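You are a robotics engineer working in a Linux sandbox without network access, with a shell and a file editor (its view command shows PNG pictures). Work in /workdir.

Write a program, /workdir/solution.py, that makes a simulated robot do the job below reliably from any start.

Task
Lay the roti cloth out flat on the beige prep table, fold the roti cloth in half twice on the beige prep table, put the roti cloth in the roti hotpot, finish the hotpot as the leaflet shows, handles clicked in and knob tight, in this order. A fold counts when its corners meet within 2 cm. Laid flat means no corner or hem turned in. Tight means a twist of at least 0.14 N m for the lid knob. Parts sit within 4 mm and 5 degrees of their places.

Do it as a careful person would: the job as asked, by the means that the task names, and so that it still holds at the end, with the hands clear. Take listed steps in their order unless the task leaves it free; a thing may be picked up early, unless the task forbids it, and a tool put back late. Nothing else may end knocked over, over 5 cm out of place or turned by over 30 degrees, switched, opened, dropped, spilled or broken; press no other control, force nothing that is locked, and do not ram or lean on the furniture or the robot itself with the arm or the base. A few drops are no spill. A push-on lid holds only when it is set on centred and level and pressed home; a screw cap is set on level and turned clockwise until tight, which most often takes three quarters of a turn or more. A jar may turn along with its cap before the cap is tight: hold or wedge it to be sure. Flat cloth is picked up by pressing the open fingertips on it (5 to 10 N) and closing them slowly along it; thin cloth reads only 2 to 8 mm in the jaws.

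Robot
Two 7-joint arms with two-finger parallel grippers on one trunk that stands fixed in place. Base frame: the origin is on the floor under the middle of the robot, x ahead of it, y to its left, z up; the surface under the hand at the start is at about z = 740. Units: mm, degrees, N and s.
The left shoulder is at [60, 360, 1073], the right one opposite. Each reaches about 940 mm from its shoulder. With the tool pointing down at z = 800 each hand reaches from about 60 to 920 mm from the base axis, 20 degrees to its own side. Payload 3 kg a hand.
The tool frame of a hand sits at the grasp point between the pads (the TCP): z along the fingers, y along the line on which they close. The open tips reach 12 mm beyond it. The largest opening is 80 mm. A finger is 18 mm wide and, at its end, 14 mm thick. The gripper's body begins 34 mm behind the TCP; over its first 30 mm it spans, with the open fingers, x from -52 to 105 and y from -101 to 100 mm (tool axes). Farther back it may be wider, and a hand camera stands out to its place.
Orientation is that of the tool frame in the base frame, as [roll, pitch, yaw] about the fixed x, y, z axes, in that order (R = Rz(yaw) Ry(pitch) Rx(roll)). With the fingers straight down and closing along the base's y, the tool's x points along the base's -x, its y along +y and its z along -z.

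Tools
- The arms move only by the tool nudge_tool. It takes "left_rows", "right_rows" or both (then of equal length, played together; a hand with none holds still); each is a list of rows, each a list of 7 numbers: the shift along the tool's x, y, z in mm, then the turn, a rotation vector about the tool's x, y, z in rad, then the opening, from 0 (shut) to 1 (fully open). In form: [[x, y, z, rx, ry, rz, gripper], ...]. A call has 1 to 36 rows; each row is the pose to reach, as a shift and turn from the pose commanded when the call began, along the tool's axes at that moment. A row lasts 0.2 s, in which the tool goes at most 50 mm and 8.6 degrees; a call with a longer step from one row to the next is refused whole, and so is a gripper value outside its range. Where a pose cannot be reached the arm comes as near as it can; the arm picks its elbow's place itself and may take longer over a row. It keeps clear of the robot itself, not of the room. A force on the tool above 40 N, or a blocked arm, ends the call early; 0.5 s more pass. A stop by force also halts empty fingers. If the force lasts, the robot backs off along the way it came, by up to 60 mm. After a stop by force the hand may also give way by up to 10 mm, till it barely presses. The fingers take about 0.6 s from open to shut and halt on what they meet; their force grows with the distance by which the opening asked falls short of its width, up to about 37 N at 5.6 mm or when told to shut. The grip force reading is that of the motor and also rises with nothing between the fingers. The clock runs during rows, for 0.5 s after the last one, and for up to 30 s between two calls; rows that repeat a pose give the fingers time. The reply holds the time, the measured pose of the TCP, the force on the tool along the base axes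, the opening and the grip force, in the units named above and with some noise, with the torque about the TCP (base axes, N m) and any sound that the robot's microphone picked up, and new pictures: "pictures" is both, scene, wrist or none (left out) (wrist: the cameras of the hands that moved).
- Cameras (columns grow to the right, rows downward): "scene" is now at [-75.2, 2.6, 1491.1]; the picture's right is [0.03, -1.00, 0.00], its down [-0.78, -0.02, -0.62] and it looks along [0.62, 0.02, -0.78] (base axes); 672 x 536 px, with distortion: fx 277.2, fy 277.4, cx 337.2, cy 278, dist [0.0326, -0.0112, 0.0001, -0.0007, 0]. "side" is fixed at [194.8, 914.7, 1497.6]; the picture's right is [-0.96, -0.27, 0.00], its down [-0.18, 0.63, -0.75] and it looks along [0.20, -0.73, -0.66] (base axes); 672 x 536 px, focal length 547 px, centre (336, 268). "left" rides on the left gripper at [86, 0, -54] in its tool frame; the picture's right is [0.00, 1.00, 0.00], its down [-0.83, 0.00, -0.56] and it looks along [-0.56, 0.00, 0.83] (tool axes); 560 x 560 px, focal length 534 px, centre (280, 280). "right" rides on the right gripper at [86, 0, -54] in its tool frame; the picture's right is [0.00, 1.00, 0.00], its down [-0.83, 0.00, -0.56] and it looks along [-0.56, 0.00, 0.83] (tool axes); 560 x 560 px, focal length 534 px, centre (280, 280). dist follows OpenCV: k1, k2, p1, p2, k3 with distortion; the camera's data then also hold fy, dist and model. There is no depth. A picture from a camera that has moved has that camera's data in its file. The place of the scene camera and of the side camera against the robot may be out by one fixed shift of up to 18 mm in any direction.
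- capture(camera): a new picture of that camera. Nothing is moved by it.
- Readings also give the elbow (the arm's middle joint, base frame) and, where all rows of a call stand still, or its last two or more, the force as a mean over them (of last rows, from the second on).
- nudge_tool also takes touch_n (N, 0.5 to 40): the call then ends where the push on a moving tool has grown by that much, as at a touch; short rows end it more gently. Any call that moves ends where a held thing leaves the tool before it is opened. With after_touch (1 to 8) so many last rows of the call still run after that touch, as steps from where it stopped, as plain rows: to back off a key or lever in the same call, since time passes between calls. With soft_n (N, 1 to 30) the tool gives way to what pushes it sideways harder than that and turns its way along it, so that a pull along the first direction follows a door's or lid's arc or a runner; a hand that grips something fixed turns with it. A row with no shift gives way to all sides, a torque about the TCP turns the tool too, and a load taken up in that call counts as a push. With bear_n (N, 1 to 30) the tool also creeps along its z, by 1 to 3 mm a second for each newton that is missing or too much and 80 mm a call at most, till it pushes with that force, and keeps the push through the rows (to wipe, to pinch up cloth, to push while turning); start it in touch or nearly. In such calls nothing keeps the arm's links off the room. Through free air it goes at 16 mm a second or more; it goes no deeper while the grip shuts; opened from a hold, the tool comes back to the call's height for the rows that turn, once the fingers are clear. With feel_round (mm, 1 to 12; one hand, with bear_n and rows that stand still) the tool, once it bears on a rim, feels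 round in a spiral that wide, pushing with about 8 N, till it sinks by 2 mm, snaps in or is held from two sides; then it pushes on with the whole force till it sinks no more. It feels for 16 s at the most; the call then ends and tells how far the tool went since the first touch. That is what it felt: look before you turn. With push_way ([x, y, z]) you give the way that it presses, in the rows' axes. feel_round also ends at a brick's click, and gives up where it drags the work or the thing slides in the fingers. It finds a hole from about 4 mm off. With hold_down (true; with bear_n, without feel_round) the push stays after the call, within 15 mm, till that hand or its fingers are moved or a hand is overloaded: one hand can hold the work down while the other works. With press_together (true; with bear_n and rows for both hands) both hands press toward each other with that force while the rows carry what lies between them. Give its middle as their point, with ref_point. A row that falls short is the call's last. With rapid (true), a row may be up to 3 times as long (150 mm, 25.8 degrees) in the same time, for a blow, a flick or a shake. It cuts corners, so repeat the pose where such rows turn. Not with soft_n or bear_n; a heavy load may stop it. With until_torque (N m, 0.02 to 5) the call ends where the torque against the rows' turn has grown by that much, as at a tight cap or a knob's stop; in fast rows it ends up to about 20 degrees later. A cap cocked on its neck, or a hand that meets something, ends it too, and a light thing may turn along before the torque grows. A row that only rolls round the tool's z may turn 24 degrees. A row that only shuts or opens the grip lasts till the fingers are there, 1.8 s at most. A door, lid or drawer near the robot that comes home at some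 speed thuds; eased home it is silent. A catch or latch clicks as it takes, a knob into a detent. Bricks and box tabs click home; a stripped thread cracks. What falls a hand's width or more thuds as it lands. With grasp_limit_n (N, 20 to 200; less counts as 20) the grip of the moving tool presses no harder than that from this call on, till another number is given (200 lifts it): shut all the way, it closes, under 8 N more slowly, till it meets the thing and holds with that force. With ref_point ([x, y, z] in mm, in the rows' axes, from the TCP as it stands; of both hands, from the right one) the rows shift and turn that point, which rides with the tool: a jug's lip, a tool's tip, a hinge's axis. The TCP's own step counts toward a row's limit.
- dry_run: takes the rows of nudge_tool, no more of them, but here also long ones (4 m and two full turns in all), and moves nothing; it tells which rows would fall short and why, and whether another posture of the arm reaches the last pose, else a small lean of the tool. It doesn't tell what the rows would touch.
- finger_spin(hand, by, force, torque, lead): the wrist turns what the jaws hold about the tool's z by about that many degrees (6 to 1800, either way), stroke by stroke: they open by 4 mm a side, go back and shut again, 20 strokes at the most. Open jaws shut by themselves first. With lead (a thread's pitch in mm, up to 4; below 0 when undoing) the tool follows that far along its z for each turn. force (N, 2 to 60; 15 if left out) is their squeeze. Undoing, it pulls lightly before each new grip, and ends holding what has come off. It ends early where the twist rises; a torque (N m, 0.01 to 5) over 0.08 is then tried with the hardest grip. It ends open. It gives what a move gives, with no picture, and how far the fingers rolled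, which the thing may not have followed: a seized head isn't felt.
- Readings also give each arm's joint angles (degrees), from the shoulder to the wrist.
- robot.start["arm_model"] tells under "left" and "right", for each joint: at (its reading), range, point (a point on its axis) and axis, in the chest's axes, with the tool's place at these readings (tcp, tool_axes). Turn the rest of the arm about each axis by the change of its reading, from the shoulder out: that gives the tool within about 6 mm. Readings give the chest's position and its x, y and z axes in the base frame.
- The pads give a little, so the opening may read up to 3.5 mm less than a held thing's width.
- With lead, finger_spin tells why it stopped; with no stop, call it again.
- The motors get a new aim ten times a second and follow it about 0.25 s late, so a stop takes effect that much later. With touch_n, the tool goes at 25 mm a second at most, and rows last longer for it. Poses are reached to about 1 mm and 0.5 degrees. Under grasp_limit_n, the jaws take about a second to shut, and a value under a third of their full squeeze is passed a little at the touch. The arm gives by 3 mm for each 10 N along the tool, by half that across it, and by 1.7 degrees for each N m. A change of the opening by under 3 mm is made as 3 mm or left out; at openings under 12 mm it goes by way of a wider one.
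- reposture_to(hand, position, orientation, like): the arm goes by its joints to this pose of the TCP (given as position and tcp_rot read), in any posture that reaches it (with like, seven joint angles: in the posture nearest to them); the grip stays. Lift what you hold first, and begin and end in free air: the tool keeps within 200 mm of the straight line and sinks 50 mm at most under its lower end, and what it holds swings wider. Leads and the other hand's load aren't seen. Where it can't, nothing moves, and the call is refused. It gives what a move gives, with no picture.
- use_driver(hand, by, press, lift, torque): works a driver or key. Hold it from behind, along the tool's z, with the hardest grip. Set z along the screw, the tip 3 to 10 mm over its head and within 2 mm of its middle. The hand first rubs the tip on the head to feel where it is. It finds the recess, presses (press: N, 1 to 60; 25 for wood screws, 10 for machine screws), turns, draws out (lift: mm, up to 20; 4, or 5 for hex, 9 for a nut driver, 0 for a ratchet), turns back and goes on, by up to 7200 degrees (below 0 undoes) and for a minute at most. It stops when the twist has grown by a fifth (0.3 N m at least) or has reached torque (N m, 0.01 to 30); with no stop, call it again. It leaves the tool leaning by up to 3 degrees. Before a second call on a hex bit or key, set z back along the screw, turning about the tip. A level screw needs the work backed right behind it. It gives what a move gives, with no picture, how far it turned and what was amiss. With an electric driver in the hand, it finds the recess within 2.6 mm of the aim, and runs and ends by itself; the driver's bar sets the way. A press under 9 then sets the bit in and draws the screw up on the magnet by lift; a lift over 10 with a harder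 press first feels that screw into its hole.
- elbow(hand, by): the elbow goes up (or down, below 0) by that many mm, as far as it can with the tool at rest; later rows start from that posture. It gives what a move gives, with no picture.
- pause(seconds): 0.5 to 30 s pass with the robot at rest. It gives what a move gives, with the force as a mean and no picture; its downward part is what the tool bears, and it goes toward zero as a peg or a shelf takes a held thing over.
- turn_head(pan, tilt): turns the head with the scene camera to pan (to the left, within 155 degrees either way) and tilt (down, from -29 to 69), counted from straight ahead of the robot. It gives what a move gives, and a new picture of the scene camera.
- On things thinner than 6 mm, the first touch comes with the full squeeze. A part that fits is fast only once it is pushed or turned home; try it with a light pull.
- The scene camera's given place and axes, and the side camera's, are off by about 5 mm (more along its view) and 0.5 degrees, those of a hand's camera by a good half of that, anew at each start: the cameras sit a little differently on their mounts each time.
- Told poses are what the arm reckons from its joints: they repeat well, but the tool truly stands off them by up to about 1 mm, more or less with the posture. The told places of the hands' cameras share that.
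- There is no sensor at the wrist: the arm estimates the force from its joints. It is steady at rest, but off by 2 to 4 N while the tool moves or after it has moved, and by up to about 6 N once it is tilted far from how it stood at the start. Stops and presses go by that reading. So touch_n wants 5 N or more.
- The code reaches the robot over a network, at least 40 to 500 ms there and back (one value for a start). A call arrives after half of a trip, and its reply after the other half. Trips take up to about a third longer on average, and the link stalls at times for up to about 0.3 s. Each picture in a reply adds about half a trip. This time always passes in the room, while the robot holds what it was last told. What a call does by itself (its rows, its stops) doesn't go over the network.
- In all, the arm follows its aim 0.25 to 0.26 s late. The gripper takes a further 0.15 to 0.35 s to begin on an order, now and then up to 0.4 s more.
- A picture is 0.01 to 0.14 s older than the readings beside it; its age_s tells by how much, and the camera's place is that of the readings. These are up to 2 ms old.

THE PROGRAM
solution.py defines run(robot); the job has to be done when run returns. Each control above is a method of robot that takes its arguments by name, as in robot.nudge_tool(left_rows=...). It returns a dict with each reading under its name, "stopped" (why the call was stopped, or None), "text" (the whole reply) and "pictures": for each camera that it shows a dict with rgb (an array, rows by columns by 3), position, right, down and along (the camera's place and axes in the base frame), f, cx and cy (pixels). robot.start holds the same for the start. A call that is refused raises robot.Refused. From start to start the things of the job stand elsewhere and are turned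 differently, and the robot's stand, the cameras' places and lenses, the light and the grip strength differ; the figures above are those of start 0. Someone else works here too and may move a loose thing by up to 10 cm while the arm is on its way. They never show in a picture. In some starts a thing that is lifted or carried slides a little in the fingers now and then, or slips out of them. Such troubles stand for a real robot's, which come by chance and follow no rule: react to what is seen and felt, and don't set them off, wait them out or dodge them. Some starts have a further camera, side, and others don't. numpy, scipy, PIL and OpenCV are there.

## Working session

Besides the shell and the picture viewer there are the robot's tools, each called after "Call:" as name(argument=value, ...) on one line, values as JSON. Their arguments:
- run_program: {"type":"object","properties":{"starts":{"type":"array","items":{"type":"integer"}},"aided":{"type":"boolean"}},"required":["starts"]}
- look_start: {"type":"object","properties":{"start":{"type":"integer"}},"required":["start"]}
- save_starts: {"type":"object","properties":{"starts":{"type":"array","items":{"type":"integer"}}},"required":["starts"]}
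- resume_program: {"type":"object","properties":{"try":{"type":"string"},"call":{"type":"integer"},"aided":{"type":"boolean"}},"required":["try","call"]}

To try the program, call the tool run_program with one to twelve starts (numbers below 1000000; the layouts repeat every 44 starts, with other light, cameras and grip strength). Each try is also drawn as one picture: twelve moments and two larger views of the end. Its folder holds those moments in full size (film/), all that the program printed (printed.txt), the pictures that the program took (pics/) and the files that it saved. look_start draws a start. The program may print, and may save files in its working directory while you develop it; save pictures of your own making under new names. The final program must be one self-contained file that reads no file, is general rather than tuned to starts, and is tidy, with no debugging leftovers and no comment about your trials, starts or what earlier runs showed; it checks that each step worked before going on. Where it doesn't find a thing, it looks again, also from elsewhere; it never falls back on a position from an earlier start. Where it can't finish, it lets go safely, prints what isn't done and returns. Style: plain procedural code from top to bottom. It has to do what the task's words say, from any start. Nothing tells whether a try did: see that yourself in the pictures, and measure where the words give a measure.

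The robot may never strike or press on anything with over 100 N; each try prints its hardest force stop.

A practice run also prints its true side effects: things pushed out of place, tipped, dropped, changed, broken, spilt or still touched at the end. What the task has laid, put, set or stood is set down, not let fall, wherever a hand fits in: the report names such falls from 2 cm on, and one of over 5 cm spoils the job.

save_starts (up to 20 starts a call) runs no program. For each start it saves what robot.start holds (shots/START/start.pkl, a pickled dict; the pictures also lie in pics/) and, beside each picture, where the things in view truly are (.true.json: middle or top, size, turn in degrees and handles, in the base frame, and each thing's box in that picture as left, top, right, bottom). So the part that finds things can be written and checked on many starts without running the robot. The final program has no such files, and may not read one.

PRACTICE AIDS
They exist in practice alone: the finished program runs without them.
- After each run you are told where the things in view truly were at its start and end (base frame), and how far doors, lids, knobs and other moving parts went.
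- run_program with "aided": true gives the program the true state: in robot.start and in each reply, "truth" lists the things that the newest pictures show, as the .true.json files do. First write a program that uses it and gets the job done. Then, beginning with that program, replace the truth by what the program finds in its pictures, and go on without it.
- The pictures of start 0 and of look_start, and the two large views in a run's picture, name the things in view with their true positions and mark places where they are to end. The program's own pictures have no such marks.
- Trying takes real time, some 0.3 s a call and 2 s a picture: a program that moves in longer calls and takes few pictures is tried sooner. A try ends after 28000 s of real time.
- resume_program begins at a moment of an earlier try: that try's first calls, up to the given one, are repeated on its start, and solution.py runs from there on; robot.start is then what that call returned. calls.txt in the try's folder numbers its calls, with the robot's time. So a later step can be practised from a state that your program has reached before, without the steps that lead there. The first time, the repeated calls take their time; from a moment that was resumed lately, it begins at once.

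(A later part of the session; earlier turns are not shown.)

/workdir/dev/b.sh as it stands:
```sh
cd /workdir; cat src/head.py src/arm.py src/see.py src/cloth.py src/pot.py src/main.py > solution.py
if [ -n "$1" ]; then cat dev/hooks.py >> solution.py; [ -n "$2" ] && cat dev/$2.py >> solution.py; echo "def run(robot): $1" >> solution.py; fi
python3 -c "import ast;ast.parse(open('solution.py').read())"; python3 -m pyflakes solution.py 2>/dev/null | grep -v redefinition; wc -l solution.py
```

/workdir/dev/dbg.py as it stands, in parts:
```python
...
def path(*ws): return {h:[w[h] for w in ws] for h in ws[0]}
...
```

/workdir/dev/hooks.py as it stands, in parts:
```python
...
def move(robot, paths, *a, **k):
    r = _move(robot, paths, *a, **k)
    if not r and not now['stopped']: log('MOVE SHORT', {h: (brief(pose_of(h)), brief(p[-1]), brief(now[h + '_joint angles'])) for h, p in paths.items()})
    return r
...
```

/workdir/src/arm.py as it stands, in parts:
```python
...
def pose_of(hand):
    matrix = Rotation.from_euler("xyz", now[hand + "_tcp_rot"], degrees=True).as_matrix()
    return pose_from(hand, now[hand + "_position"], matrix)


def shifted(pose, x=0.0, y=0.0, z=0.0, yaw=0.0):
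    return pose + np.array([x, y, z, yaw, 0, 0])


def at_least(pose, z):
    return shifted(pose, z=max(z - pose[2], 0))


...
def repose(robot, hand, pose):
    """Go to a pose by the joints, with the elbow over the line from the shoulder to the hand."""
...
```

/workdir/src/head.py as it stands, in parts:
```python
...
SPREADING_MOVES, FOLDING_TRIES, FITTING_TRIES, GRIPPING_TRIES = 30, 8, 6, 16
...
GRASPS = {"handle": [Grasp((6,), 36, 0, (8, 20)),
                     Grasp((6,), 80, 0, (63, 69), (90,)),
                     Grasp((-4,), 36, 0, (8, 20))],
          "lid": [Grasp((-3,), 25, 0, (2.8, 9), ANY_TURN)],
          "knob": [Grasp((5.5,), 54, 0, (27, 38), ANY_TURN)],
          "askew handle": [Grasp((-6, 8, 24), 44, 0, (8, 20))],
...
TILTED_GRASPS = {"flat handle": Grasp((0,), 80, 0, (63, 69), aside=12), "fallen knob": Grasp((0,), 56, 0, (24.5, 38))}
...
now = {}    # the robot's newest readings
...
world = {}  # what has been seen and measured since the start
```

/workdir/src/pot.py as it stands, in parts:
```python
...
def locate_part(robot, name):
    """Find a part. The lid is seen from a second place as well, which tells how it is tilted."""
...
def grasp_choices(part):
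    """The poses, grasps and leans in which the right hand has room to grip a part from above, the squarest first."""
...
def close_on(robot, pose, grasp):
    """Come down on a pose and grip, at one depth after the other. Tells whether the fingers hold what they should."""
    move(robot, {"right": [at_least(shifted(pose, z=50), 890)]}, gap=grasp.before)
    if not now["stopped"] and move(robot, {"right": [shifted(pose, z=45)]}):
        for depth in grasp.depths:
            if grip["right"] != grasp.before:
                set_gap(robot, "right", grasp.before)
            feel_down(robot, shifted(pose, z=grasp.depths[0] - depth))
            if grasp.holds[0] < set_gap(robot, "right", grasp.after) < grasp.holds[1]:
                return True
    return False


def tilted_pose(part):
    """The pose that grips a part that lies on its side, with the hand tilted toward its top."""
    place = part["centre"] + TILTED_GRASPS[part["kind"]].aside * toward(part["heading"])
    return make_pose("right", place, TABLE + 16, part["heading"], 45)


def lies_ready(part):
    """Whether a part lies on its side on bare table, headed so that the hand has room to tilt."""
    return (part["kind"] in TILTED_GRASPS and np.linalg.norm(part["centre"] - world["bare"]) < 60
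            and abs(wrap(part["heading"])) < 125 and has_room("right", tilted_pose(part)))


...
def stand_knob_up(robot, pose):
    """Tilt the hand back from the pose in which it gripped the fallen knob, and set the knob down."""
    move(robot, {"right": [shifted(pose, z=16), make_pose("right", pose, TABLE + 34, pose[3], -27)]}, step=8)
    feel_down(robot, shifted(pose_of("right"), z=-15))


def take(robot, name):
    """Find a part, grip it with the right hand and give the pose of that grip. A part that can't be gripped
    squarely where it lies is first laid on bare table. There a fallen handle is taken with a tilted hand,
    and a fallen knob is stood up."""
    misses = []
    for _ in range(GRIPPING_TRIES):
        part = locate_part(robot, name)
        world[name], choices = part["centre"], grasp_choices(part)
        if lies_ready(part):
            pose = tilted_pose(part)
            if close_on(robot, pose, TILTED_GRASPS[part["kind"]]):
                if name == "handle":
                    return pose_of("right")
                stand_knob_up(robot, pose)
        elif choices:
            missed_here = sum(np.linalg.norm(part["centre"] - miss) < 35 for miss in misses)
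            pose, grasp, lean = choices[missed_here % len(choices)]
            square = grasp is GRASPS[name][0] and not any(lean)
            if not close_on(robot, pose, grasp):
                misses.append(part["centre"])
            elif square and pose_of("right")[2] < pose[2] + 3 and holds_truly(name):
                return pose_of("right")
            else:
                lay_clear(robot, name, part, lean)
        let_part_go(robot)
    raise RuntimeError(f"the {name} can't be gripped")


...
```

```bash
cd /workdir && cat src/see.py; cat dev/x12.py 2>/dev/null | head -80; ls dev
```

```text
# ---------------------------------------------------------------- pictures

def colour_planes(rgb):
    """Log green over red, log blue over green and log brightness."""
    logs = np.log(cv2.GaussianBlur(rgb.astype(np.float32), (0, 0), 0.9) + 4)
    return np.dstack([logs[..., 1] - logs[..., 0], logs[..., 2] - logs[..., 1], logs.mean(axis=2)])


def table_tint(planes):
    """The commonest colour of the brighter half of a picture."""
    bright = planes[planes[..., 2] > np.median(planes[..., 2])]
    counts = np.histogram2d(bright[:, 0], bright[:, 1], bins=120, range=[[-0.3, 0.3]] * 2)[0]
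    peak = np.unravel_index(cv2.GaussianBlur(counts, (0, 0), 2).argmax(), counts.shape)
    return np.array([peak[0] * 0.005 - 0.2975, peak[1] * 0.005 - 0.2975, 0.0])


def plan_of(view, z):
    """The picture laid onto the level z, one pixel a millimetre, columns along x and rows along y."""
    origin = view["position"][:2] + view["along"][:2] * (z - view["position"][2]) / view["along"][2] - PLAN / 2
    x, y = np.meshgrid(origin[0] + np.arange(PLAN), origin[1] + np.arange(PLAN))
    rays = np.dstack([x, y, np.full_like(x, z)]) - view["position"]
    column = (view["cx"] - 0.5 + view["f"] * (rays @ view["right"]) / (rays @ view["along"])).astype(np.float32)
    row = (view["cy"] - 0.5 + view["f"] * (rays @ view["down"]) / (rays @ view["along"])).astype(np.float32)
    green, blue, light = cv2.split(cv2.remap(view["planes"], column, row, cv2.INTER_LINEAR))
    seen = cv2.remap(view["clear"], column, row, cv2.INTER_NEAREST) > 0
    return {"origin": origin, "x": x, "y": y, "green": green, "blue": blue, "light": light, "seen": seen}


def sample(image, plan, points):
    at = np.asarray(points) - plan["origin"]
    return ndimage.map_coordinates(np.asarray(image, np.float32), [at[..., 1], at[..., 0]], order=1)


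def distances(plan, place):
    return np.hypot(plan["x"] - place[0], plan["y"] - place[1])


def disc(radius):
    return cv2.getStructuringElement(cv2.MORPH_ELLIPSE, (2 * radius + 1, 2 * radius + 1))


def grown(mask, radius):
    change = cv2.dilate if radius > 0 else cv2.erode
    return change(mask.astype(np.uint8), disc(abs(radius))) > 0


def largest(mask):
    labels, count = ndimage.label(mask)
    return labels == 1 + np.bincount(labels.ravel())[1:].argmax() if count else mask


def outline_of(mask, plan):
    contour = max(cv2.findContours(mask.astype(np.uint8), cv2.RETR_EXTERNAL, cv2.CHAIN_APPROX_NONE)[0], key=len)
    points = contour[:, 0] + plan["origin"]
    lengths = np.concatenate([[0], np.cumsum(np.linalg.norm(np.diff(points, axis=0), axis=1))])
    steps = np.arange(0, lengths[-1], 1.0)
    even = np.column_stack([np.interp(steps, lengths, column) for column in points.T])
    return ndimage.gaussian_filter1d(even[::-1], 1.5, axis=0, mode="wrap")


def bare_table(plan):
    return plan["seen"] & (np.abs(plan["green"] + plan["blue"]) < 0.045) & (np.abs(plan["green"]) < 0.04)


def redness(plan, full=0.3):
    return (plan["seen"] * (plan["blue"] > -0.1) * np.clip(-plan["green"] / full, 0, 1)).astype(np.float32)


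# ---------------------------------------------------------------- finding the things

def find_table_corner(view):
    """Where the table's front edge meets its left edge."""
    plan = plan_of(view, TABLE)
    smooth = ndimage.gaussian_gradient_magnitude(plan["light"], 1.5) < 0.035
    table = ndimage.binary_fill_holes(grown(largest(grown(bare_table(plan) & smooth, -3)), 5))
    corner, light, seen = [], np.exp(plan["light"]), grown(plan["seen"], -12)
    for axis, way in ((0, lambda image: image), (1, lambda image: image.T[:, ::-1])):
        first = way(table).argmax(axis=1)
        lines = np.flatnonzero(way(table).any(axis=1) & way(seen)[np.arange(PLAN), first])
        if len(lines) < 60:
            return None
        edge = int(np.median(first[lines]))
        lines = lines[np.abs(first[lines] - edge) < 5]
        if len(lines) < 50:
            return None
        rises = np.diff(np.median(way(light)[lines, edge - 7:edge + 8], axis=0)).clip(0) ** 2
        edge += rises @ (np.arange(14) - 6.5) / rises.sum()
        corner.append(plan["origin"][axis] + (PLAN - 1 - edge if axis else edge))
    return {"centre": np.array(corner)}


def ring_kernel(inner, outer):
    radius = np.hypot(*np.mgrid[-150:151, -150:151])
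    ring = ((radius >= inner) & (radius <= outer)).astype(np.float32)
    return ring / ring.sum()


def fit_circle(plan, image, centre, radii):
    """The circle along the steepest rise of the image outward, and the share of rays that agree with it."""
    ways = np.array([toward(angle) for angle in range(0, 360, 3)])
    steps = np.arange(radii[0], radii[1], 0.25)
    rays = centre + steps[None, :, None] * ways[:, None]
    rises = ndimage.gaussian_filter1d(sample(image, plan, rays), 3, axis=1, order=1)
    steepest = rises.max(axis=1)
    good = (sample(plan["seen"], plan, rays).min(axis=1) > 0.99) & (steepest > 0.3 * np.median(steepest))
    points = rays[np.arange(len(ways)), rises.argmax(axis=1)][good]
    if len(points) < 30:
        return centre, 0.0, 0.0
    guess = [*centre, np.median(np.linalg.norm(points - centre, axis=1))]
    fit = optimize.least_squares(lambda circle: np.linalg.norm(points - circle[:2], axis=1) - circle[2], guess,
                                 loss="cauchy", f_scale=0.6)
    return fit.x[:2], fit.x[2], (np.abs(fit.fun) < 1.5).sum() / len(ways)


def best_match(plan, image, kernel):
    _, score, _, at = cv2.minMaxLoc(cv2.filter2D(image, -1, kernel, borderType=cv2.BORDER_CONSTANT))
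    return score, plan["origin"] + at


def find_pot(view):
    """The middle of the open pot's rim and the heading of its sockets."""
    plan = plan_of(view, POT_RIM)
    score, centre = best_match(plan, redness(plan), ring_kernel(127, 132) - ring_kernel(105, 122))
    centre, radius, share = fit_circle(plan, -plan["green"], centre, (117, 134))
    if score < 0.2 or share < 0.25 or abs(radius - STEEL_RADIUS) > 5:
        return None
    plan = plan_of(view, SOCKET_TOP)
    angles = np.arange(0, 180, 0.25)
    radii = (-158.5, -156, -152, 152, 156, 158.5)
    block = np.array(list(itertools.product(radii, range(-32, 33, 2))))
    beside = np.array(list(itertools.product(radii, (-40, -38, -36, 36, 38, 40))))
    red = cv2.GaussianBlur(redness(plan, 0.4), (0, 0), 1.0)
    inside, outside = (sample(red, plan, centre + np.array([turned_all(part, a) for a in angles])).mean(axis=1)
                       for part in (block, beside))
    return {"centre": centre, "sockets": angles[(inside - 0.5 * outside).argmax()], "radius": radius}


def fit_ring(cameras, rays):
    """The lid whose cream ring these rays graze: the top of its stud and its upward normal."""
    def misses(lid):
        normal = unit([*lid[3:], 1])
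        points = cameras + rays * (((lid[:3] - cameras) @ normal) / (rays @ normal))[:, None]
        return np.append(np.linalg.norm(points - lid[:3], axis=1) - RING_RADIUS, 200 * lid[3:])

    guess = [*(cameras + rays).mean(axis=0), 0, 0]
    fit = optimize.least_squares(misses, guess, loss="soft_l1", f_scale=0.5, x_scale=[1, 1, 1, 0.01, 0.01])
    normal = unit([*fit.x[3:], 1])
    stud = fit.x[:3] + RING_BELOW_STUD * normal
    if np.median(np.abs(fit.fun)) > 2.5 or not TABLE < stud[2] < TABLE + 170:
        return None
    return {"kind": "lid", "centre": stud[:2], "top": stud[2], "heading": 0.0, "normal": normal,
            "cameras": cameras, "rays": rays}


def find_lid(view):
    """The lid, by the edge of the red disc inside its ring. One view tells its tilt only roughly."""
    plan = plan_of(view, POT_RIM)
    red = ndimage.binary_fill_holes(largest(grown(plan["seen"] & (plan["green"] < -0.25) & (plan["blue"] > -0.15), -2)))
    if red.sum() < 12000:
        return None
    edge = outline_of(grown(red, 2), plan)[::4]
    edge = edge[sample(grown(plan["seen"], -6), plan, edge) > 0.99]
    cameras = np.tile(view["position"], (len(edge), 1))
    return fit_ring(cameras, np.insert(edge, 2, POT_RIM, axis=1) - cameras) if len(edge) > 50 else None


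def find_tray(view):
    plan = plan_of(view, TABLE + 8)
    tray = largest(grown(grown(plan["seen"] & (plan["green"] < -0.08) & (plan["blue"] < -0.17), -2), 4))
    if tray.sum() < 4000:
        return None
    outline = cv2.boxPoints(cv2.minAreaRect(cv2.findNonZero(tray.astype(np.uint8)))) + plan["origin"].astype(np.float32)
    return {"centre": outline.mean(axis=0), "outline": outline}


def cream_plan(view, height):
    """A plan at this height over the table, with the contrast of each cream spot against the cream round it."""
    plan = plan_of(view, TABLE + height)
    cream = plan["seen"] & (np.hypot(plan["green"], plan["blue"] + 0.025) < 0.07) & (plan["x"] > world["front"] - 30)
    total, share = (cv2.GaussianBlur(image.astype(np.float32), (0, 0), 18) for image in (cream * plan["light"], cream))
    return {**plan, "contrast": np.where(cream, plan["light"] - total / np.maximum(share, 1e-3), -1.0)}


def seen_at(view, place, level, z):
    """Where a thing at the level z stands that a plan at another level shows at this place, and its scale."""
    camera = view["position"]
    scale = (camera[2] - z) / (camera[2] - level)
    return camera[:2] + scale * (place - camera[:2]), scale


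def in_pot(place):
    return np.linalg.norm(place - world["pot"]["centre"]) < POT_RADIUS


def ground_at(place, tray_level):
    """The level on which a part rests: in the pot, on the tray or on the table."""
    if in_pot(place):
        return world["level in pot"]
    on_tray = cv2.pointPolygonTest(world["tray"]["outline"], tuple(map(float, place)), False) > 0
    return tray_level if on_tray else TABLE


def cream_patches(view, height, groove=0):
    """Boxes round the cream patches above each of many levels of contrast, taken as tops of parts of this height.
    Grooves of that half width are bridged. A patch's bulge leads from the middle of its box to its middle of area.
    Fitted handles are left out."""
    plan, patches = cream_plan(view, height), []
    contrast = cv2.morphologyEx(plan["contrast"], cv2.MORPH_CLOSE, disc(groove))
    sockets = world["pot"]["centre"] + SOCKET_RADIUS * np.outer([1, -1], toward(world["pot"]["sockets"]))
    for level in np.arange(-0.4, 0.5, 0.02):
        mask = grown(grown(contrast > level, -1), 1).astype(np.uint8)
        for contour in cv2.findContours(mask, cv2.RETR_LIST, cv2.CHAIN_APPROX_SIMPLE)[0]:
            area, (at, size, angle) = -cv2.contourArea(contour, True), cv2.minAreaRect(contour)
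            place = plan["origin"] + at
            if_fitted = seen_at(view, place, TABLE + height, FITTED_HANDLE_TOP)[0]
            if 400 < area < 3000 and cdist([if_fitted], sockets).min() > 20:
                top, moments = height + ground_at(place, TRAY_FLOOR), cv2.moments(contour)
                centre, scale = seen_at(view, place, TABLE + height, top)
                patches.append({"centre": centre, "top": top, "length": scale * max(size), "width": scale * min(size),
                                "heading": angle + 90 * (size[0] < size[1]), "fill": area / np.prod(size),
                                "bulge": np.array([moments["m10"], moments["m01"]]) / area - at})
    return patches


def nearest_part(view, kind, patches):
    """Of the patches that keep their shape over several levels of contrast, the one nearest to the view's aim."""
    for patch in sorted(patches, key=lambda patch: np.linalg.norm(patch["centre"] - view["aim"])):
        same = [other for other in patches
                if np.linalg.norm([*(other["centre"] - patch["centre"]), other["length"] - patch["length"]]) < 6]
        if len(same) > 2:
            part = {name: np.mean([other[name] for other in same], axis=0) for name in ("centre", "top", "bulge")}
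            turn = np.mean([wrap(other["heading"] - patch["heading"], 180) for other in same])
            return {**part, "kind": kind, "heading": patch["heading"] + turn}
    return None


def find_flat_handle(view):
    """The opening of a handle that lies flat, found by its outline. It heads toward its top bar."""
    plan, (y, x), matches = cream_plan(view, 18), np.mgrid[-45:46, -45:46], []
    image = np.where(plan["contrast"] == -1, -2, np.clip(plan["contrast"] / 0.12, -1, 1)).astype(np.float32)
    for angle in range(0, 360, 4):
        up, aside = np.moveaxis(turned_all(np.dstack([x, y]), -angle), 2, 0)
        loop = (np.abs(up - 4) < 23.5) & (np.abs(aside) < 34) & ~((np.abs(up) < 15.5) & (np.abs(aside) < 26))
        body = loop | (np.abs(up + 26) < 8) & (np.abs(aside) < 25)
        halo = grown(body, 5) & ~grown(body, 1)
        matches.append((*best_match(plan, image, body / body.sum() - halo / halo.sum()), angle))
    score, place, angle = max(matches, key=lambda match: match[0])
    top = ground_at(place, SLOT_TOP) + 12
    part = {"kind": "flat handle", "centre": seen_at(view, place, TABLE + 18, top)[0], "top": top, "heading": angle}
    return part if score > 1.35 else None


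def find_handle(view):
    """A handle that is not yet in a socket, whether it stands upright, lies flat or is askew."""
    patches = cream_patches(view, HANDLE_HEIGHT)
    upright = [patch for patch in patches if 61 < patch["length"] < 72 and patch["width"] < 17 and patch["fill"] > 0.8]
    askew = [patch for patch in patches if 45 < patch["length"] < 75 and patch["width"] < 45 and patch["fill"] > 0.6
             and np.linalg.norm(patch["centre"] - view["aim"]) < 150]
    return nearest_part(view, "handle", upright) or find_flat_handle(view) or nearest_part(view, "askew handle", askew)


def find_knob(view):
    """The knob. Upright it shows a plain round top; on its side it heads across its groove, toward its wider end."""
    patches = [patch for patch in cream_patches(view, KNOB_HEIGHT, groove=2) if 0.6 < patch["fill"] < 0.86
               and 24 < patch["width"] and patch["length"] < min(42, patch["width"] + 9)]
    knob = nearest_part(view, "knob", patches)
    if knob is None:
        return None
    plan = plan_of(view, knob["top"])
    rows, columns = np.gradient(plan["light"])
    slopes = (columns + 1j * rows)[distances(plan, knob["centre"]) < 11]
    if np.std(slopes) > 0.02:
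        axis = np.angle(np.sum(slopes ** 2), deg=True) / 2
        return {**knob, "kind": "fallen knob", "heading": axis + 180 * (knob["bulge"] @ toward(axis) < 0)}
    centre, _, share = fit_circle(plan, -plan["light"], knob["centre"], (12, 22))
    return {**knob, "centre": centre if share > 0.6 else knob["centre"], "heading": 0.0}


def leaflet_foot(view):
    """Points along the near edge of what stands behind the cloth and the pot."""
    plan = plan_of(view, TABLE)
    cloth = cloth_mask(plan)[0]
    other = plan["seen"] & ~bare_table(plan) & (distances(plan, world["pot"]["centre"]) > 205)
    if cloth is not None:
        other &= ~grown(cloth, 4)
    other = grown(grown(other & (plan["x"] > world["pot"]["centre"][0] + POT_RADIUS), -4), 4)
    lines = np.flatnonzero(other.any(axis=1))[::8]
    return plan["origin"] + np.column_stack([other.argmax(axis=1)[lines], lines])


def cloth_mask(plan):
    """Where the cloth is, and where its green and half green checks are."""
    shade = cv2.GaussianBlur(plan["green"] - plan["blue"], (0, 0), 1.0)
    cool = cv2.GaussianBlur(plan["green"] + plan["blue"], (0, 0), 1.2)
    dark = grown(grown(plan["seen"] & (plan["green"] > 0.3) & (shade > 0.4), -1), 1)
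    dark &= largest(grown(dark, 25))
    if dark.sum() < 400:
        return None, None
    bright = plan["seen"] & (plan["light"] - np.median(plan["light"][dark]) > 0.3)
    tinted = (shade > 0.045) & (plan["green"] > 0.05) & (cool > 0.06) & (bright | (plan["seen"] & (shade > 0.2)))
    tinted = dark | (grown(grown(tinted, -2), 2) & grown(dark, 34))
    on_table = ((plan["x"] > world["front"]) & (plan["y"] < world["left edge"])
                & (distances(plan, world["pot"]["centre"]) > POT_RADIUS + 10))
    white = (cool > 0.043) & (shade > -0.07) & bright & on_table & grown(tinted, 19)
    mask = ndimage.binary_fill_holes(largest(grown(grown(tinted | white, 1), -4)))
    return grown(mask, 3), tinted


def corner_at(plan, mask, levels, outline, index):
    """A bend of the outline, with a fit that tells how well its shape and checks match a corner of the cloth."""
    hems, anchors, bows = [], [], []
    for sign in (1, -1):
        points = outline[(index + sign * np.arange(6, 32)) % len(outline)]
        hems.append(unit(points[-6:].mean(axis=0) - points[:6].mean(axis=0)))
        anchors.append(points.mean(axis=0))
        bows.append(np.std(points @ turned(hems[-1], 90)))
    best = {"fit": 0.0, "tip": outline[index], "out": heading(-hems[0] - hems[1]), "kind": None}
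    if not 50 < wrap(heading(hems[1]) - heading(hems[0])) < 120:
        return best
    tip = anchors[0] + hems[0] * np.linalg.solve(np.column_stack([hems[0], -hems[1]]), anchors[1] - anchors[0])[0]
    blunt = np.linalg.norm(outline - tip, axis=1).min()
    flaws = 0.04 * max(blunt - 3.5, 0) + 0.15 * max(max(bows) - 0.7, 0)
    cells = np.array([k + part for k in range(3) for part in (0.22, 0.5, 0.78)])
    u, v = np.meshgrid(cells, cells, indexing="ij")
    for short_u, short_v in itertools.product((1.03, 0.95, 0.87), repeat=2):
        points = tip + CHECK * (short_u * u[..., None] * hems[0] + short_v * v[..., None] * hems[1])
        seen, inside = sample(levels, plan, points), sample(mask, plan, points)
        for odd_u, odd_v in itertools.product((0, 1), repeat=2):
            wanted = (u.astype(int) + odd_u) % 2 + (v.astype(int) + odd_v) % 2
            agree = inside * (np.abs(seen - wanted) < 0.5)
            fit = 0.7 * agree[:6, :6].mean() + 0.3 * agree.mean() - flaws
            if fit > best["fit"]:
                best.update(fit=fit, tip=tip, kind=(odd_u, odd_v), blunt=blunt)
    return best


def find_cloth(view, z=TABLE + 2):
    """The cloth's outline and its bends. A bend's kind tells which of its two hems begin in a green stripe."""
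    plan = plan_of(view, z)
    mask, tinted = cloth_mask(plan)
    if mask is None:
        return None
    outline = outline_of(mask, plan)
    ahead, behind = np.roll(outline, -18, axis=0) - outline, outline - np.roll(outline, 18, axis=0)
    bend = wrap(np.degrees(np.arctan2(ahead[:, 1], ahead[:, 0]) - np.arctan2(behind[:, 1], behind[:, 0])))
    bend = ndimage.gaussian_filter1d(bend, 2, mode="wrap")
    peaks = np.flatnonzero((bend >= min(40, bend.max())) & (bend == ndimage.maximum_filter1d(bend, 41, mode="wrap")))
    levels = np.interp(plan["green"] - plan["blue"], [-0.025, 0.08, 0.2, 0.55], [0, 1, 1.2, 2])
    return {"plan": plan, "mask": mask, "tinted": tinted, "levels": levels, "outline": outline,
            "area": mask.sum() / SIDE ** 2,
            "even": evenness(plan, mask, levels),
            "centre": np.array([plan["x"][mask].mean(), plan["y"][mask].mean()]),
            "whole": not (grown(mask, 4) & ~plan["seen"]).any(),
            "bends": [corner_at(plan, mask, levels, outline, index) for index in peaks]}


def box_of(cloth):
    """The smallest rectangle round the green of a folded cloth. It faces the way of the side that has the corners,
    and the ends of its middle line are taken level with the ends of that side."""
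    middle, size, angle = cv2.minAreaRect(cv2.findNonZero((cloth["tinted"] & cloth["mask"]).astype(np.uint8)))
    quarters = round((world["cloth faces"] - angle) / 90)
    centre, faces = cloth["plan"]["origin"] + middle, angle + 90 * quarters
    across, along = turned_all(cloth["outline"] - centre, -faces).T
    nearest = np.argsort(np.abs(across - 0.28 * min(size)))[:76]
    ends = np.percentile(along[nearest], [25, 75])
    return {"centre": centre, "faces": faces, "width": size[quarters % 2], "length": size[1 - quarters % 2],
            "ends": centre + np.outer(ends, toward(faces + 90))}


def lies_true(cloth, columns, slack=6):
    """Whether the cloth is folded to so many columns of eight checks, with its top layer even from edge to edge."""
    box, (u, v) = box_of(cloth), np.meshgrid(np.arange(columns), np.arange(8))
    cells, wrong = CHECK * np.dstack([u - u.mean(), v - v.mean()]), []
    for shift in itertools.product(range(-slack, slack + 1, 2), repeat=2):
        seen = sample(cloth["levels"], cloth["plan"], box["centre"] + turned_all(cells + shift, box["faces"] + 90))
        for odd_u, odd_v in itertools.product((0, 1), repeat=2):
            wrong.append((np.abs(seen - (u + odd_u) % 2 - (v + odd_v) % 2) > 0.5).sum())
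    return min(wrong) < 4 and max(abs(box["length"] - columns * CHECK), abs(box["width"] - 8 * CHECK)) < 2 * slack + 1


def evenness(plan, mask, levels):
    """How truly the checks round each point keep their size and right angle: about 1 where the cloth is smooth."""
    def around(image):
        return cv2.GaussianBlur((image * mask)[::4, ::4].astype(np.float32), (0, 0), 4.5)

    waves = []
    for angle in range(0, 180, 10):
        phase = np.pi / CHECK * (plan["x"] * toward(angle)[0] + plan["y"] * toward(angle)[1])
        waves.append(np.hypot(*(around((levels - 1) * part(phase)) for part in (np.cos, np.sin))))
    even = np.pi * np.minimum(waves[:9], waves[9:]).max(axis=0) / np.maximum(around(mask), 0.6)
    return cv2.resize(even, (PLAN, PLAN)) * mask


def best_square(cloth):
    """The middle and the heading of the full-sized square that runs along the most of the cloth's outline."""
    squares = []
    for angle in np.arange(0, 90, 1.5):
        points = turned_all(cloth["outline"], -angle)
        low, high = np.percentile(points, [2, 98], axis=0)
        for middle in itertools.product(*zip(low + SIDE / 2 - 1, high - SIDE / 2 + 1)):
            off = np.abs(points - middle).max(axis=1) - SIDE / 2
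            squares.append((np.exp(-(off / 4) ** 2).sum(), turned(middle, angle), angle))
    return max(squares, key=lambda square: square[0])[1:]


def state(robot):
    now.update(robot.capture(camera='scene'))
    return [(n[-3:], brief(t['centre']), t['yaw'], t['tilt']) for n in ('lid knob', 'hotpot lid', 'roti hotpot') for t in tru(n)]
_felt = felt_twist
def felt_twist(robot):
    r = _felt(robot); log('felt', round(r, 3), 'z', brief(pose_of('right')[2]), 'yaw', round(pose_of('right')[3]), *(state(robot) if now.get('truth') else ())); return r
def full(robot): pass
def assembly(robot):
    now.update(robot.capture(camera='scene')); t = tru('roti hotpot')[0]; world['pot'] = {'centre': np.array(t['centre'][:2]), 'sockets': t['yaw'] + 90}
    world['level in pot'] = 752.0
    park(robot, 'left'); fit_handles(robot); fit_lid(robot); fit_knob(robot); park(robot, 'right'); log('finished')
import random
_carry = carry; _drops = {}
def where(robot, name):
    full = {'handle': 'hotpot handle', 'lid': 'hotpot lid', 'knob': 'lid knob'}[name]
    now.update(robot.capture(camera='scene')); return [(brief(t['centre']), t['tilt']) for t in tru(full)]
def carry(robot, name, to):
    if _drops.get(name) and np.linalg.norm(to[:2] - world['pot']['centre']) < 175 and gap_of('right') < 50 and grip['right'] == 0 and abs(to[2] - 845) < 15:
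        frac = _drops[name].pop(0)
        if frac is not None:
            start = pose_of('right'); level = (844 if len(world['fitted handles']) else 810) + HANGS[name]
            if not move(robot, {'right': [at_least(start, level)]}, step=15): log('real slip'); set_gap(robot, 'right', 0); return False
            a, b = at_least(start, level), at_least(to, level); n = int(max(np.linalg.norm(b[:2] - a[:2]) / 25, abs(b[3] - a[3]) / 8)) + 2
            track = list(np.linspace(a, b, n + 1))[:int(frac * n) + 4]
            a = pose_of('right'); track = list(np.linspace(a, b, n + 3))[1:int(frac * n) + 5]
            play(robot, {'right': track}, [0] * max(len(track) - 4, 0) + [60] * min(4, len(track)))
            set_gap(robot, 'right', 0); world[name] = pose_of('right')[:2]
            log('DROP', name, round(frac, 2), where(robot, name)); return False
    return _carry(robot, name, to)
def heap_away(robot):
    survey(robot); c = view_cloth(robot)
    to = open_place() + [50, 90]
    any(shove(robot, pin, to, yaws=(yaw, yaw - 180), gap=gap) for pin, gap, yaw in pressing_places(c, rough_side(c)[0], range(0, 180, 30)))
    park(robot, 'left'); world['level in pot'] = 752.0
def drops(robot, names='handle lid knob', seed=0, away=True):
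    rnd = random.Random(int(now['left_position'][0] * 10) + seed)
    if 'handle' in names: _drops['handle'] = rnd.choice([[rnd.uniform(0.0, .5), None, rnd.uniform(0.0, .7)], [None, rnd.uniform(0.0, .8), rnd.uniform(0.0, .5)]])
    if 'lid' in names: _drops['lid'] = [rnd.uniform(0.3, .95)]
    if 'knob' in names: _drops['knob'] = [rnd.uniform(0.05, .5), rnd.uniform(0.05, .6)]
    if away: heap_away(robot)
    for step in (fit_handles, fit_lid, fit_knob): step(robot)
    park(robot, 'right'); log('finished')
def screw_knob(robot, pose):
    if not -5 < feel_down(robot, shifted(pose, z=-9)) - pose[2] < 22:
        return False
    if press_down(robot, 8) > pose[2] + 1.5:
        press_down(robot, 8, feel_round=3)
    if not regrip_knob(robot, shifted(pose, z=-1.5, yaw=135)):
        set_gap(robot, "right", 54)
        return False
    twist(robot, 230, 16, until_torque=0.3); let_part_go(robot)
    return True
def drops(robot):
    rnd = random.Random(int(now['left_position'][0] * 10))
    _drops['handle'] = rnd.choice([[rnd.uniform(0.0, .9)], [None, rnd.uniform(0.0, .9)]])
    _drops['lid'] = [rnd.uniform(0.1, .95)]
    _drops['knob'] = [rnd.uniform(0.05, .95)]
    heap_away(robot)
    for step in (fit_handles, fit_lid, fit_knob):
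        try: step(robot)
        except RuntimeError as e: log('GiveUp', e); let_go(robot); return
    park(robot, 'right'); log('finished')
a1.py
a2.py
a3.py
area.py
b.sh
c.py
crop.py
d.sh
dbg.py
e1.py
e10.py
e11.py
e12.py
e13.py
e14.py
e15.py
e16.py
e17.py
e18.py
e19.py
e2.py
e20.py
e21.py
e22.py
e23.py
e24.py
e25.py
e26.py
e27.py
e28.py
e29.py
e3.py
e30.py
e31.py
e32.py
e33.py
e34.py
e35.py
e4.py
e5.py
e6.py
e7.py
e8.py
e9.py
ed.py
hooks.py
lib0.py
lib1.py
lint.py
logs.sh
m0.png
m12.png
m24.png
m36.png
mk.sh
mont.py
p1.py
r.py
seq.py
show.sh
summ.py
summ2.py
t1.py
t10.py
t11.py
t12.py
t13.py
t14.py
t15.py
t16.py
t17.py
t18.py
t19.py
t2.py
t20.py
t21.py
t22.py
t23.py
t24.py
t25.py
t26.py
t27.py
t28.py
t29.py
t3.py
t30.py
t31.py
t32.py
t33.py
t34.py
t35.py
t36.py
t37.py
t38.py
t39.py
t4.py
t40.py
t5.py
t50.py
t51.py
t52.py
t53.py
t54.py
t55.py
t56.py
t6.py
t7.py
t8.py
t9.py
tri.py
ts.py
v.png
v2.png
vis.py
x1.py
x10.py
x11.py
x12.py
x2.py
x3.py
x4.py
x5.py
x6.py
x7.py
x8.py
x9.py
```

```bash
cd /workdir && ls -d */ | head; d=$(ls -d */102_start242 2>/dev/null); echo $d; cat dev/d.sh; sh dev/d.sh 102_start242 | cut -c1-220 | head -60; cat dev/r.py; cat dev/hooks.py | head -80
```

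```text
dev/
old/
pics/
runs/
shots/
src/
start0/
runs/102_start242
for r in "$@"; do echo == $r; sed -n '/fit_handles/,$p' /workdir/runs/$r/log.txt | grep -A1 'DROP\|close_on\|feel_down\|lay_clear\|GiveUp\|finished\|!!\|SHORT\|Error\|fit_\|kind:[fa]' | grep -v '^--\|torque grew\|snap (\|thud (\|hotpot\|felt\|press_d\|take \|File' | sed 's/ gaps [0-9.]*/ g/; s/centre://; s/kind://; s/(.err., /e/; s/; the commanded.*one//; s/(call \([0-9]*\))/c\1/; s/\.[0-9]\([],} ]\)/\1/g' | awk '/feel_down/{printf "%s", " fd"; sub(/.*feel_down/,""); printf "%s",$1; next} /->/{sub(/.*->/," >"); printf "%s",$0; next} {sub(/^ +/,""); gsub(/  +/," "); printf "\n%s",substr($0,1,120)}' | sed 's, \[\[[^c]*\] c, c,' | cut -c1-190; echo; done
== 102_start242

57 fit_handles c24
62 #11 handle tray {[564,-418]} e'[-3,-2]', -91.0)
86 close_on [556,-415,801,88,0,0] c40 fd[556,-415,801,88,0,0] > 800 g 35.7 fd[483,-136,827,82,0,0] > 837 g 11.6 > 835 g 11.6
122 close_on [620,-416,801,88,0,0] c57 fd[620,-416,801,88,0,0] > 800 g 35.7
140 DROP handle 0.71 [('[483,-137,813]', 0), ('[830,-425,747]', 91)]
175 #26 handle {flat handle [832,-423] top:752 heading:12} e'[2,1]', 102.0)
175 close_on [832,-423,752,12,0,0] c79 fd[832,-423,752,12,0,0] > 752 g 0.0
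195 lay_clear handle {flat handle [832,-423] top:752 heading:12} [0,0] c83
195 carry handle [754,-418,790,90,0,0] c83 fd[754,-418,745,90,0,0] > 752 g 27.2
216 #27 handle {flat handle [755,-417] top:752 heading:92} e'[0,4]', -180.0)
216 close_on [754,-405,756,92,45,0] c92 fd[754,-405,756,92,45,0] > 755 g 79.9
229 !! stopped in row 5 (right hand): the held thing left the tool c97 > False g 0.0
241 #29 handle {flat handle [755,-412] top:752 heading:92} e'[0,4]', -178.0)
241 close_on [754,-400,756,92,45,0] c104 fd[754,-400,756,92,45,0] > 755 g 79.9
254 !! stopped in row 8 (right hand): the held thing left the tool c109 > False g 0.0
278 #32 handle {flat handle [751,-432] top:752 heading:264} e'[0,-2]', 173.0)
278 close_on [750,-444,756,-96,45,0] c119
286 MOVE SHORT {'right': ('[729,-435,962,29,40,-0]', '[750,-444,890,-96,45,0]', '[12,71,-44,27,15,119,-42]')}
288 MOVE SHORT {'right': ('[728,-436,960,28,40,-0]', '[750,-444,801,-96,45,0]', '[10,73,-43,24,15,120,-41]')} > False g 79.9
290 MOVE SHORT {'right': ('[727,-436,973,28,40,-0]', '[728,-435,1031,28,40,-0]', '[10,72,-43,23,14,121,-42]')}
295 #33 handle {flat handle [751,-432] top:752 heading:264} e'[0,-2]', 173.0)
295 close_on [749,-444,756,-96,45,0] c125
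304 MOVE SHORT {'right': ('[730,-434,962,29,39,0]', '[749,-444,890,-96,45,0]', '[10,70,-36,28,8,118,-41]')}
305 MOVE SHORT {'right': ('[729,-435,960,29,39,0]', '[749,-444,801,-96,45,0]', '[9,70,-35,27,8,118,-40]')} > False g 79.9
307 MOVE SHORT {'right': ('[727,-435,972,29,39,0]', '[729,-435,1030,29,39,0]', '[8,71,-35,23,8,121,-40]')}
312 #34 handle {flat handle [751,-433] top:752 heading:264} e'[0,-3]', 173.0)
312 close_on [749,-445,756,-96,45,0] c131
321 MOVE SHORT {'right': ('[729,-434,960,28,39,0]', '[749,-445,890,-96,45,0]', '[11,67,-34,32,7,116,-40]')}
322 MOVE SHORT {'right': ('[728,-435,959,28,39,0]', '[749,-445,801,-96,45,0]', '[10,67,-34,32,7,116,-39]')} > False g 79.9
324 MOVE SHORT {'right': ('[726,-435,971,28,39,0]', '[728,-435,1029,28,39,0]', '[11,66,-34,33,7,117,-40]')}
329 #35 handle {flat handle [750,-432] top:752 heading:264} e'[-0,-2]', 173.0)
329 close_on [749,-444,756,-96,45,0] c137
337 MOVE SHORT {'right': ('[730,-435,961,29,39,-0]', '[749,-444,890,-96,45,0]', '[7,70,-29,24,3,119,-39]')}
338 MOVE SHORT {'right': ('[730,-434,961,28,39,-0]', '[749,-444,801,-96,45,0]', '[7,70,-29,24,3,120,-38]')} > False g 79.9
340 MOVE SHORT {'right': ('[728,-434,972,28,39,0]', '[730,-434,1031,28,39,-0]', '[8,69,-29,26,3,120,-39]')}
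345 #36 handle {flat handle [751,-433] top:752 heading:264} e'[0,-3]', 173.0)
345 close_on [750,-445,756,-96,45,0] c143
354 MOVE SHORT {'right': ('[730,-435,962,29,39,0]', '[750,-445,890,-96,45,0]', '[6,71,-24,23,-0,120,-38]')}
355 MOVE SHORT {'right': ('[729,-435,960,29,40,0]', '[750,-445,801,-96,45,0]', '[6,70,-24,25,-0,120,-38]')} > False g 79.9
357 MOVE SHORT {'right': ('[728,-435,972,29,39,0]', '[729,-435,1030,29,40,0]', '[6,69,-25,25,-0,120,-38]')}
362 #37 handle {flat handle [751,-432] top:752 heading:264} e'[0,-2]', 173.0)
362 close_on [750,-444,756,-96,45,0] c149
370 MOVE SHORT {'right': ('[730,-435,961,28,39,0]', '[750,-444,890,-96,45,0]', '[6,70,-23,24,-1,120,-37]')}
371 MOVE SHORT {'right': ('[729,-435,960,28,39,0]', '[750,-444,801,-96,45,0]', '[5,70,-23,24,-1,120,-37]')} > False g 79.9
373 MOVE SHORT {'right': ('[727,-435,972,28,39,0]', '[729,-435,1030,28,39,0]', '[7,66,-23,31,-1,118,-37]')}
378 #38 handle {flat handle [751,-432] top:752 heading:264} e'[0,-2]', 173.0)
378 close_on [750,-444,756,-96,45,0] c155
386 MOVE SHORT {'right': ('[731,-436,961,29,39,0]', '[750,-444,890,-96,45,0]', '[7,69,-25,27,0,118,-38]')}
387 MOVE SHORT {'right': ('[729,-435,961,28,39,0]', '[750,-444,801,-96,45,0]', '[7,67,-25,30,0,117,-38]')} > False g 79.9
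389 MOVE SHORT {'right': ('[728,-435,972,28,39,0]', '[729,-435,1031,28,39,0]', '[6,69,-25,25,0,120,-38]')}
394 #39 handle {flat handle [750,-432] top:752 heading:264} e'[-0,-2]', 173.0)
394 close_on [749,-444,756,-96,45,0] c161
403 MOVE SHORT {'right': ('[730,-435,961,28,39,-0]', '[749,-444,890,-96,45,0]', '[8,66,-24,32,-0,116,-37]')}
404 MOVE SHORT {'right': ('[729,-435,960,28,39,-0]', '[749,-444,801,-96,45,0]', '[8,65,-24,33,-0,115,-37]')} > False g 79.9
406 MOVE SHORT {'right': ('[728,-435,972,27,39,-0]', '[729,-435,1030,28,39,-0]', '[8,65,-24,32,-1,117,-37]')}
411 #40 handle {flat handle [751,-432] top:752 heading:264} e'[0,-2]', 173.0)
411 close_on [749,-444,756,-96,45,0] c167
420 MOVE SHORT {'right': ('[729,-434,960,29,40,0]', '[749,-444,890,-96,45,0]', '[6,70,-24,24,-0,120,-38]')}
# usage: r.py BODY OVERRIDES run_start:view ... : builds a solution that resumes from these saved views
import sys,glob,pickle,subprocess,re
body,x=sys.argv[1],sys.argv[2]; saved={}
for spec in sys.argv[3:]:
    run,n=spec.split(':'); d=pickle.load(open(glob.glob(f'/workdir/runs/{run}/{int(n):03d}_*.pkl')[0],'rb'))
    t=[float(l.split()[1]) for l in open(f'/workdir/runs/{run}/calls.txt') if l.split()[0]==str(d['call'])][0]
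    w=d['world']; w['cloth']=d['aim']
    saved[t]=(pickle.dumps(w),d['call']); print(run,'call',d['call'],'t',t)
subprocess.run(['sh','/workdir/dev/b.sh',f"dev(robot, {body}, *SAVED[min(SAVED, key=lambda t: abs(t - robot.start['time_s']))])",x if x!='-' else ''])
open('/workdir/solution.py','a').write(f'SAVED = {saved!r}\n')


# ======== DEV HOOKS
import pickle, builtins, functools, time, traceback
_n = [0]; _depth = [0]; _R = [None]
def log(*a):
    with open('log.txt', 'a') as f: builtins.print(f"{now.get('time_s', 0):6.0f}" + ' ' * (1 + _depth[0]), *a, file=f)
def brief(v):
    if isinstance(v, (bool, np.bool_)) or v is None or isinstance(v, str): return str(v)
    if isinstance(v, (int, float, np.number)): return f'{float(v):.1f}'.rstrip('0').rstrip('.') if v else '0'
    if isinstance(v, dict): return '{' + ' '.join(f'{k}:{brief(x)}' for k, x in v.items() if k not in ('plan', 'mask', 'tinted', 'levels', 'outline', 'bends', 'even', 'rays', 'cameras', 'bulge', 'normal')) + '}'
    if isinstance(v, (list, tuple, np.ndarray)): return '[' + ','.join(brief(x) for x in v) + ']' if len(v) < 9 else '..'
    return '_'
def tru(name): return [t for t in now.get('truth') or [] if t['name'] == name and 'centre' in t]
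def _trace(name, args=True):
    f = globals()[name]
    @functools.wraps(f)
    def g(*a, **k):
        log(name, *(brief(x) for x in a[1:] if args), f'(call {_R[0].n})'); _depth[0] += 1
        try: r = f(*a, **k)
        finally: _depth[0] -= 1
        if r is not None: log(' ->', brief(r), 'gaps', now['left_finger_gap'], now['right_finger_gap'])
        return r
    globals()[name] = g
for _f in ('pinch', 'scoop', 'calibrate', 'take', 'press_down', 'feel_down', 'carry', 'push_over_edge', 'close_on', 'lay_clear'): _trace(_f)
for _f in ('shake_out', 'fold_once', 'fold_again', 'stow', 'fold_is_true', 'square_up', 'let_cloth_go', 'spread', 'fit_handles', 'fit_lid', 'fit_knob'): _trace(_f, False)
_slide = slide
def slide(robot, stations, gap):
    r = _slide(robot, stations, gap)
    log('slide', brief(stations[0][[0, 1, 3]].round()), brief(stations[-1][[0, 1, 3]].round()), 'gap', round(gap), '' if np.linalg.norm(pose_of('left')[:2] - stations[-1][:2]) < 5 else 'OFF ' + brief(pose_of('left')))
    return r
_glance = glance
def glance(robot, hand, aim):
    v = _glance(robot, hand, aim); _n[0] += 1
    pic = dict(now['pictures'][hand]); name = traceback.extract_stack()[-4].name
    pickle.dump({'pic': pic, 'truth': now.get('truth'), 'tint': world['tint'][hand].copy(), 'position': v['position'], 'clear': v['clear'], 'aim': aim, 'world': dict(world), 'call': _R[0].n},
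                open(f'{_n[0]:03d}_{name}.pkl', 'wb'))
    return v
_locate = locate
def locate(robot, hand, name, *a, **k):
    r = _locate(robot, hand, name, *a, **k)
    key = {'hotpot': 'roti hotpot', 'handle': 'hotpot handle', 'lid': 'hotpot lid', 'knob': 'lid knob'}.get(name, name); T = tru(key)
    if name == 'roti cloth':
        t = T[0] if T else None
        log(f'#{_n[0]} cloth a={r["area"]:.2f}', brief(r['centre'].round()), ' '.join(f"{'WPD'[sum(b['kind'])]}{b['fit']*100:.0f}" for b in r['bends'] if b['fit'] > .5), 'box', brief([box_of(r)[k] for k in ('length', 'width', 'faces')]),
            t and (brief(t['own_corners']), t['lies_open'], t['top_z']), f'(call {_R[0].n})')
    else:
        T = sorted(T, key=lambda t: np.linalg.norm(r['centre'] - t['centre'][:2]))
        log(f'#{_n[0]}', name, brief(r), T and ('err', brief(r['centre'] - T[0]['centre'][:2]), T[0]['yaw']))
    return r
_move = move
def move(robot, paths, *a, **k):
    r = _move(robot, paths, *a, **k)
    if not r and not now['stopped']: log('MOVE SHORT', {h: (brief(pose_of(h)), brief(p[-1]), brief(now[h + '_joint angles'])) for h, p in paths.items()})
    return r
class Spy:
    def __init__(s, robot, n): s.r = robot; s.n = n; s.start = robot.start; s.Refused = robot.Refused
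    def __getattr__(s, name):
        def call(**k):
            r = getattr(s.r, name)(**k); s.n += 1
            if name == 'reposture_to': log('reposture', k['hand'], brief(now[k['hand'] + '_joint angles']), brief(r[k['hand'] + '_joint angles']))
            odd = [l[:170] for l in r['text'].split('\n') if l.startswith(('heard', 'stopped')) and 'as much as was asked' not in l or 'left the' in l]
            if odd: log('!!', *odd, f'(call {s.n})')
            return r
        return call
GiveUp = RuntimeError
def print(*a):
    log(*a); builtins.print(*a)
    if 'Stopped' in str(a): log(traceback.format_exc())
_run = run
def dev(robot, body=None, saved=None, n=0):
    robot = _R[0] = Spy(robot, n)
    try:
        if body is None: return _run(robot)
        begin(robot); grip.update({h: 0 if gap_of(h) < 12 else min(gap_of(h), 80) for h in HANDS})
        if saved: world.update(pickle.loads(saved))
        body(robot)
    except GiveUp as e: print('GiveUp', e)
    except Exception: log(traceback.format_exc()); raise
    finally: log('END cpu', round(time.process_time()), brief(world.get('camera error')))
```

```bash
cd /workdir && cp -r src old/src_102 && python3 - <<'E'
import sys
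sys.path.insert(0,'/workdir/dev'); from ed import *
sub('pot','''    move(robot, {"right": [at_least(shifted(pose, z=50), 890)]}, gap=grasp.before)
    if not now["stopped"] and move(robot, {"right": [shifted(pose, z=45)]}):
''','''    above = at_least(shifted(pose, z=50), 890)
    if not move(robot, {"right": [above]}, gap=grasp.before) and not now["stopped"]:
        repose(robot, "right", above)
    if not now["stopped"] and move(robot, {"right": [shifted(pose, z=45)]}):
''')
sub('pot','''    misses = []
    for _ in range(GRIPPING_TRIES):
        part = locate_part(robot, name)
        world[name], choices = part["centre"], grasp_choices(part)
        if lies_ready(part):
            pose = tilted_pose(part)
            if close_on(robot, pose, TILTED_GRASPS[part["kind"]]):
                if name == "handle":
                    return pose_of("right")
                stand_knob_up(robot, pose)
        elif choices:
            missed_here = sum(np.linalg.norm(part["centre"] - miss) < 35 for miss in misses)
            pose, grasp, lean = choices[missed_here % len(choices)]
            square = grasp is GRASPS[name][0] and not any(lean)
''','''    misses, may_tilt = [], True
    for _ in range(GRIPPING_TRIES):
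        part = locate_part(robot, name)
        world[name], choices = part["centre"], grasp_choices(part)
        if may_tilt and lies_ready(part):
            pose = tilted_pose(part)
            if not close_on(robot, pose, TILTED_GRASPS[part["kind"]]):
                may_tilt = False
            elif name == "handle":
                return pose_of("right")
            else:
                stand_knob_up(robot, pose)
        elif choices:
            missed_here = sum(np.linalg.norm(part["centre"] - miss) < 35 for miss in misses)
            pose, grasp, lean = choices[missed_here % len(choices)]
            square, may_tilt = grasp is GRASPS[name][0] and not any(lean), True
''')
E
sh dev/b.sh && python3 dev/lint.py && sh dev/b.sh "dev(robot, drops)" x12
```

```text
1477 solution.py
unused top set()
long []
1620 solution.py
```

Call:
run_program(starts=[242], aided=true)

```text
start 242: the program ran to its end; ended at 233 s after 95 calls; force stops 0; side effects: none; picture: runs/103_start242/film.png
truly, at the start (base frame, mm): roti cloth middle [590.0, 42.0, 757.0], its own corners [[505.0, 70.0, 741.0], [585.0, 113.0, 741.0], [705.0, 95.0, 748.0], [571.0, -25.0, 745.0]], 31% lying open; beige prep table top [795.0, -230.0, 740.0], turned -90.0 degrees; roti hotpot top [631.0, -157.0, 752.0], turned -98.0 degrees; roti hotpot middle [631.0, -157.0, 775.0], turned -98.0 degrees; hotpot lid middle [558.0, -669.0, 758.0], turned 6.0 degrees; lid knob middle [508.0, -415.0, 758.0], turned -91.0 degrees; hotpot handle middle [556.0, -416.0, 778.0], turned -91.0 degrees; hotpot handle middle [620.0, -417.0, 778.0], turned -91.0 degrees; handle tray middle [568.0, -416.0, 750.0], turned -91.0 degrees; hotpot leaflet middle [946.0, -68.0, 873.0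], turned -96.0 degrees
truly, at the end (base frame, mm): roti cloth middle [596.0, 419.0, 747.0], its own corners [[475.0, 389.0, 741.0], [623.0, 532.0, 741.0], [701.0, 505.0, 758.0], [627.0, 260.0, 741.0]], 61% lying open; beige prep table top [795.0, -230.0, 740.0], turned -90.0 degrees; roti hotpot top [631.0, -158.0, 752.0], turned -98.0 degrees; roti hotpot middle [631.0, -158.0, 775.0], turned -98.0 degrees; hotpot lid middle [558.0, -669.0, 758.0], turned 6.0 degrees; lid knob middle [508.0, -415.0, 758.0], turned -91.0 degrees; hotpot handle middle [483.0, -138.0, 813.0], turned -98.0 degrees; hotpot handle middle [865.0, -361.0, 771.0], turned 131.0 degrees; handle tray middle [569.0, -416.0, 750.0], turned -91.0 degrees
```

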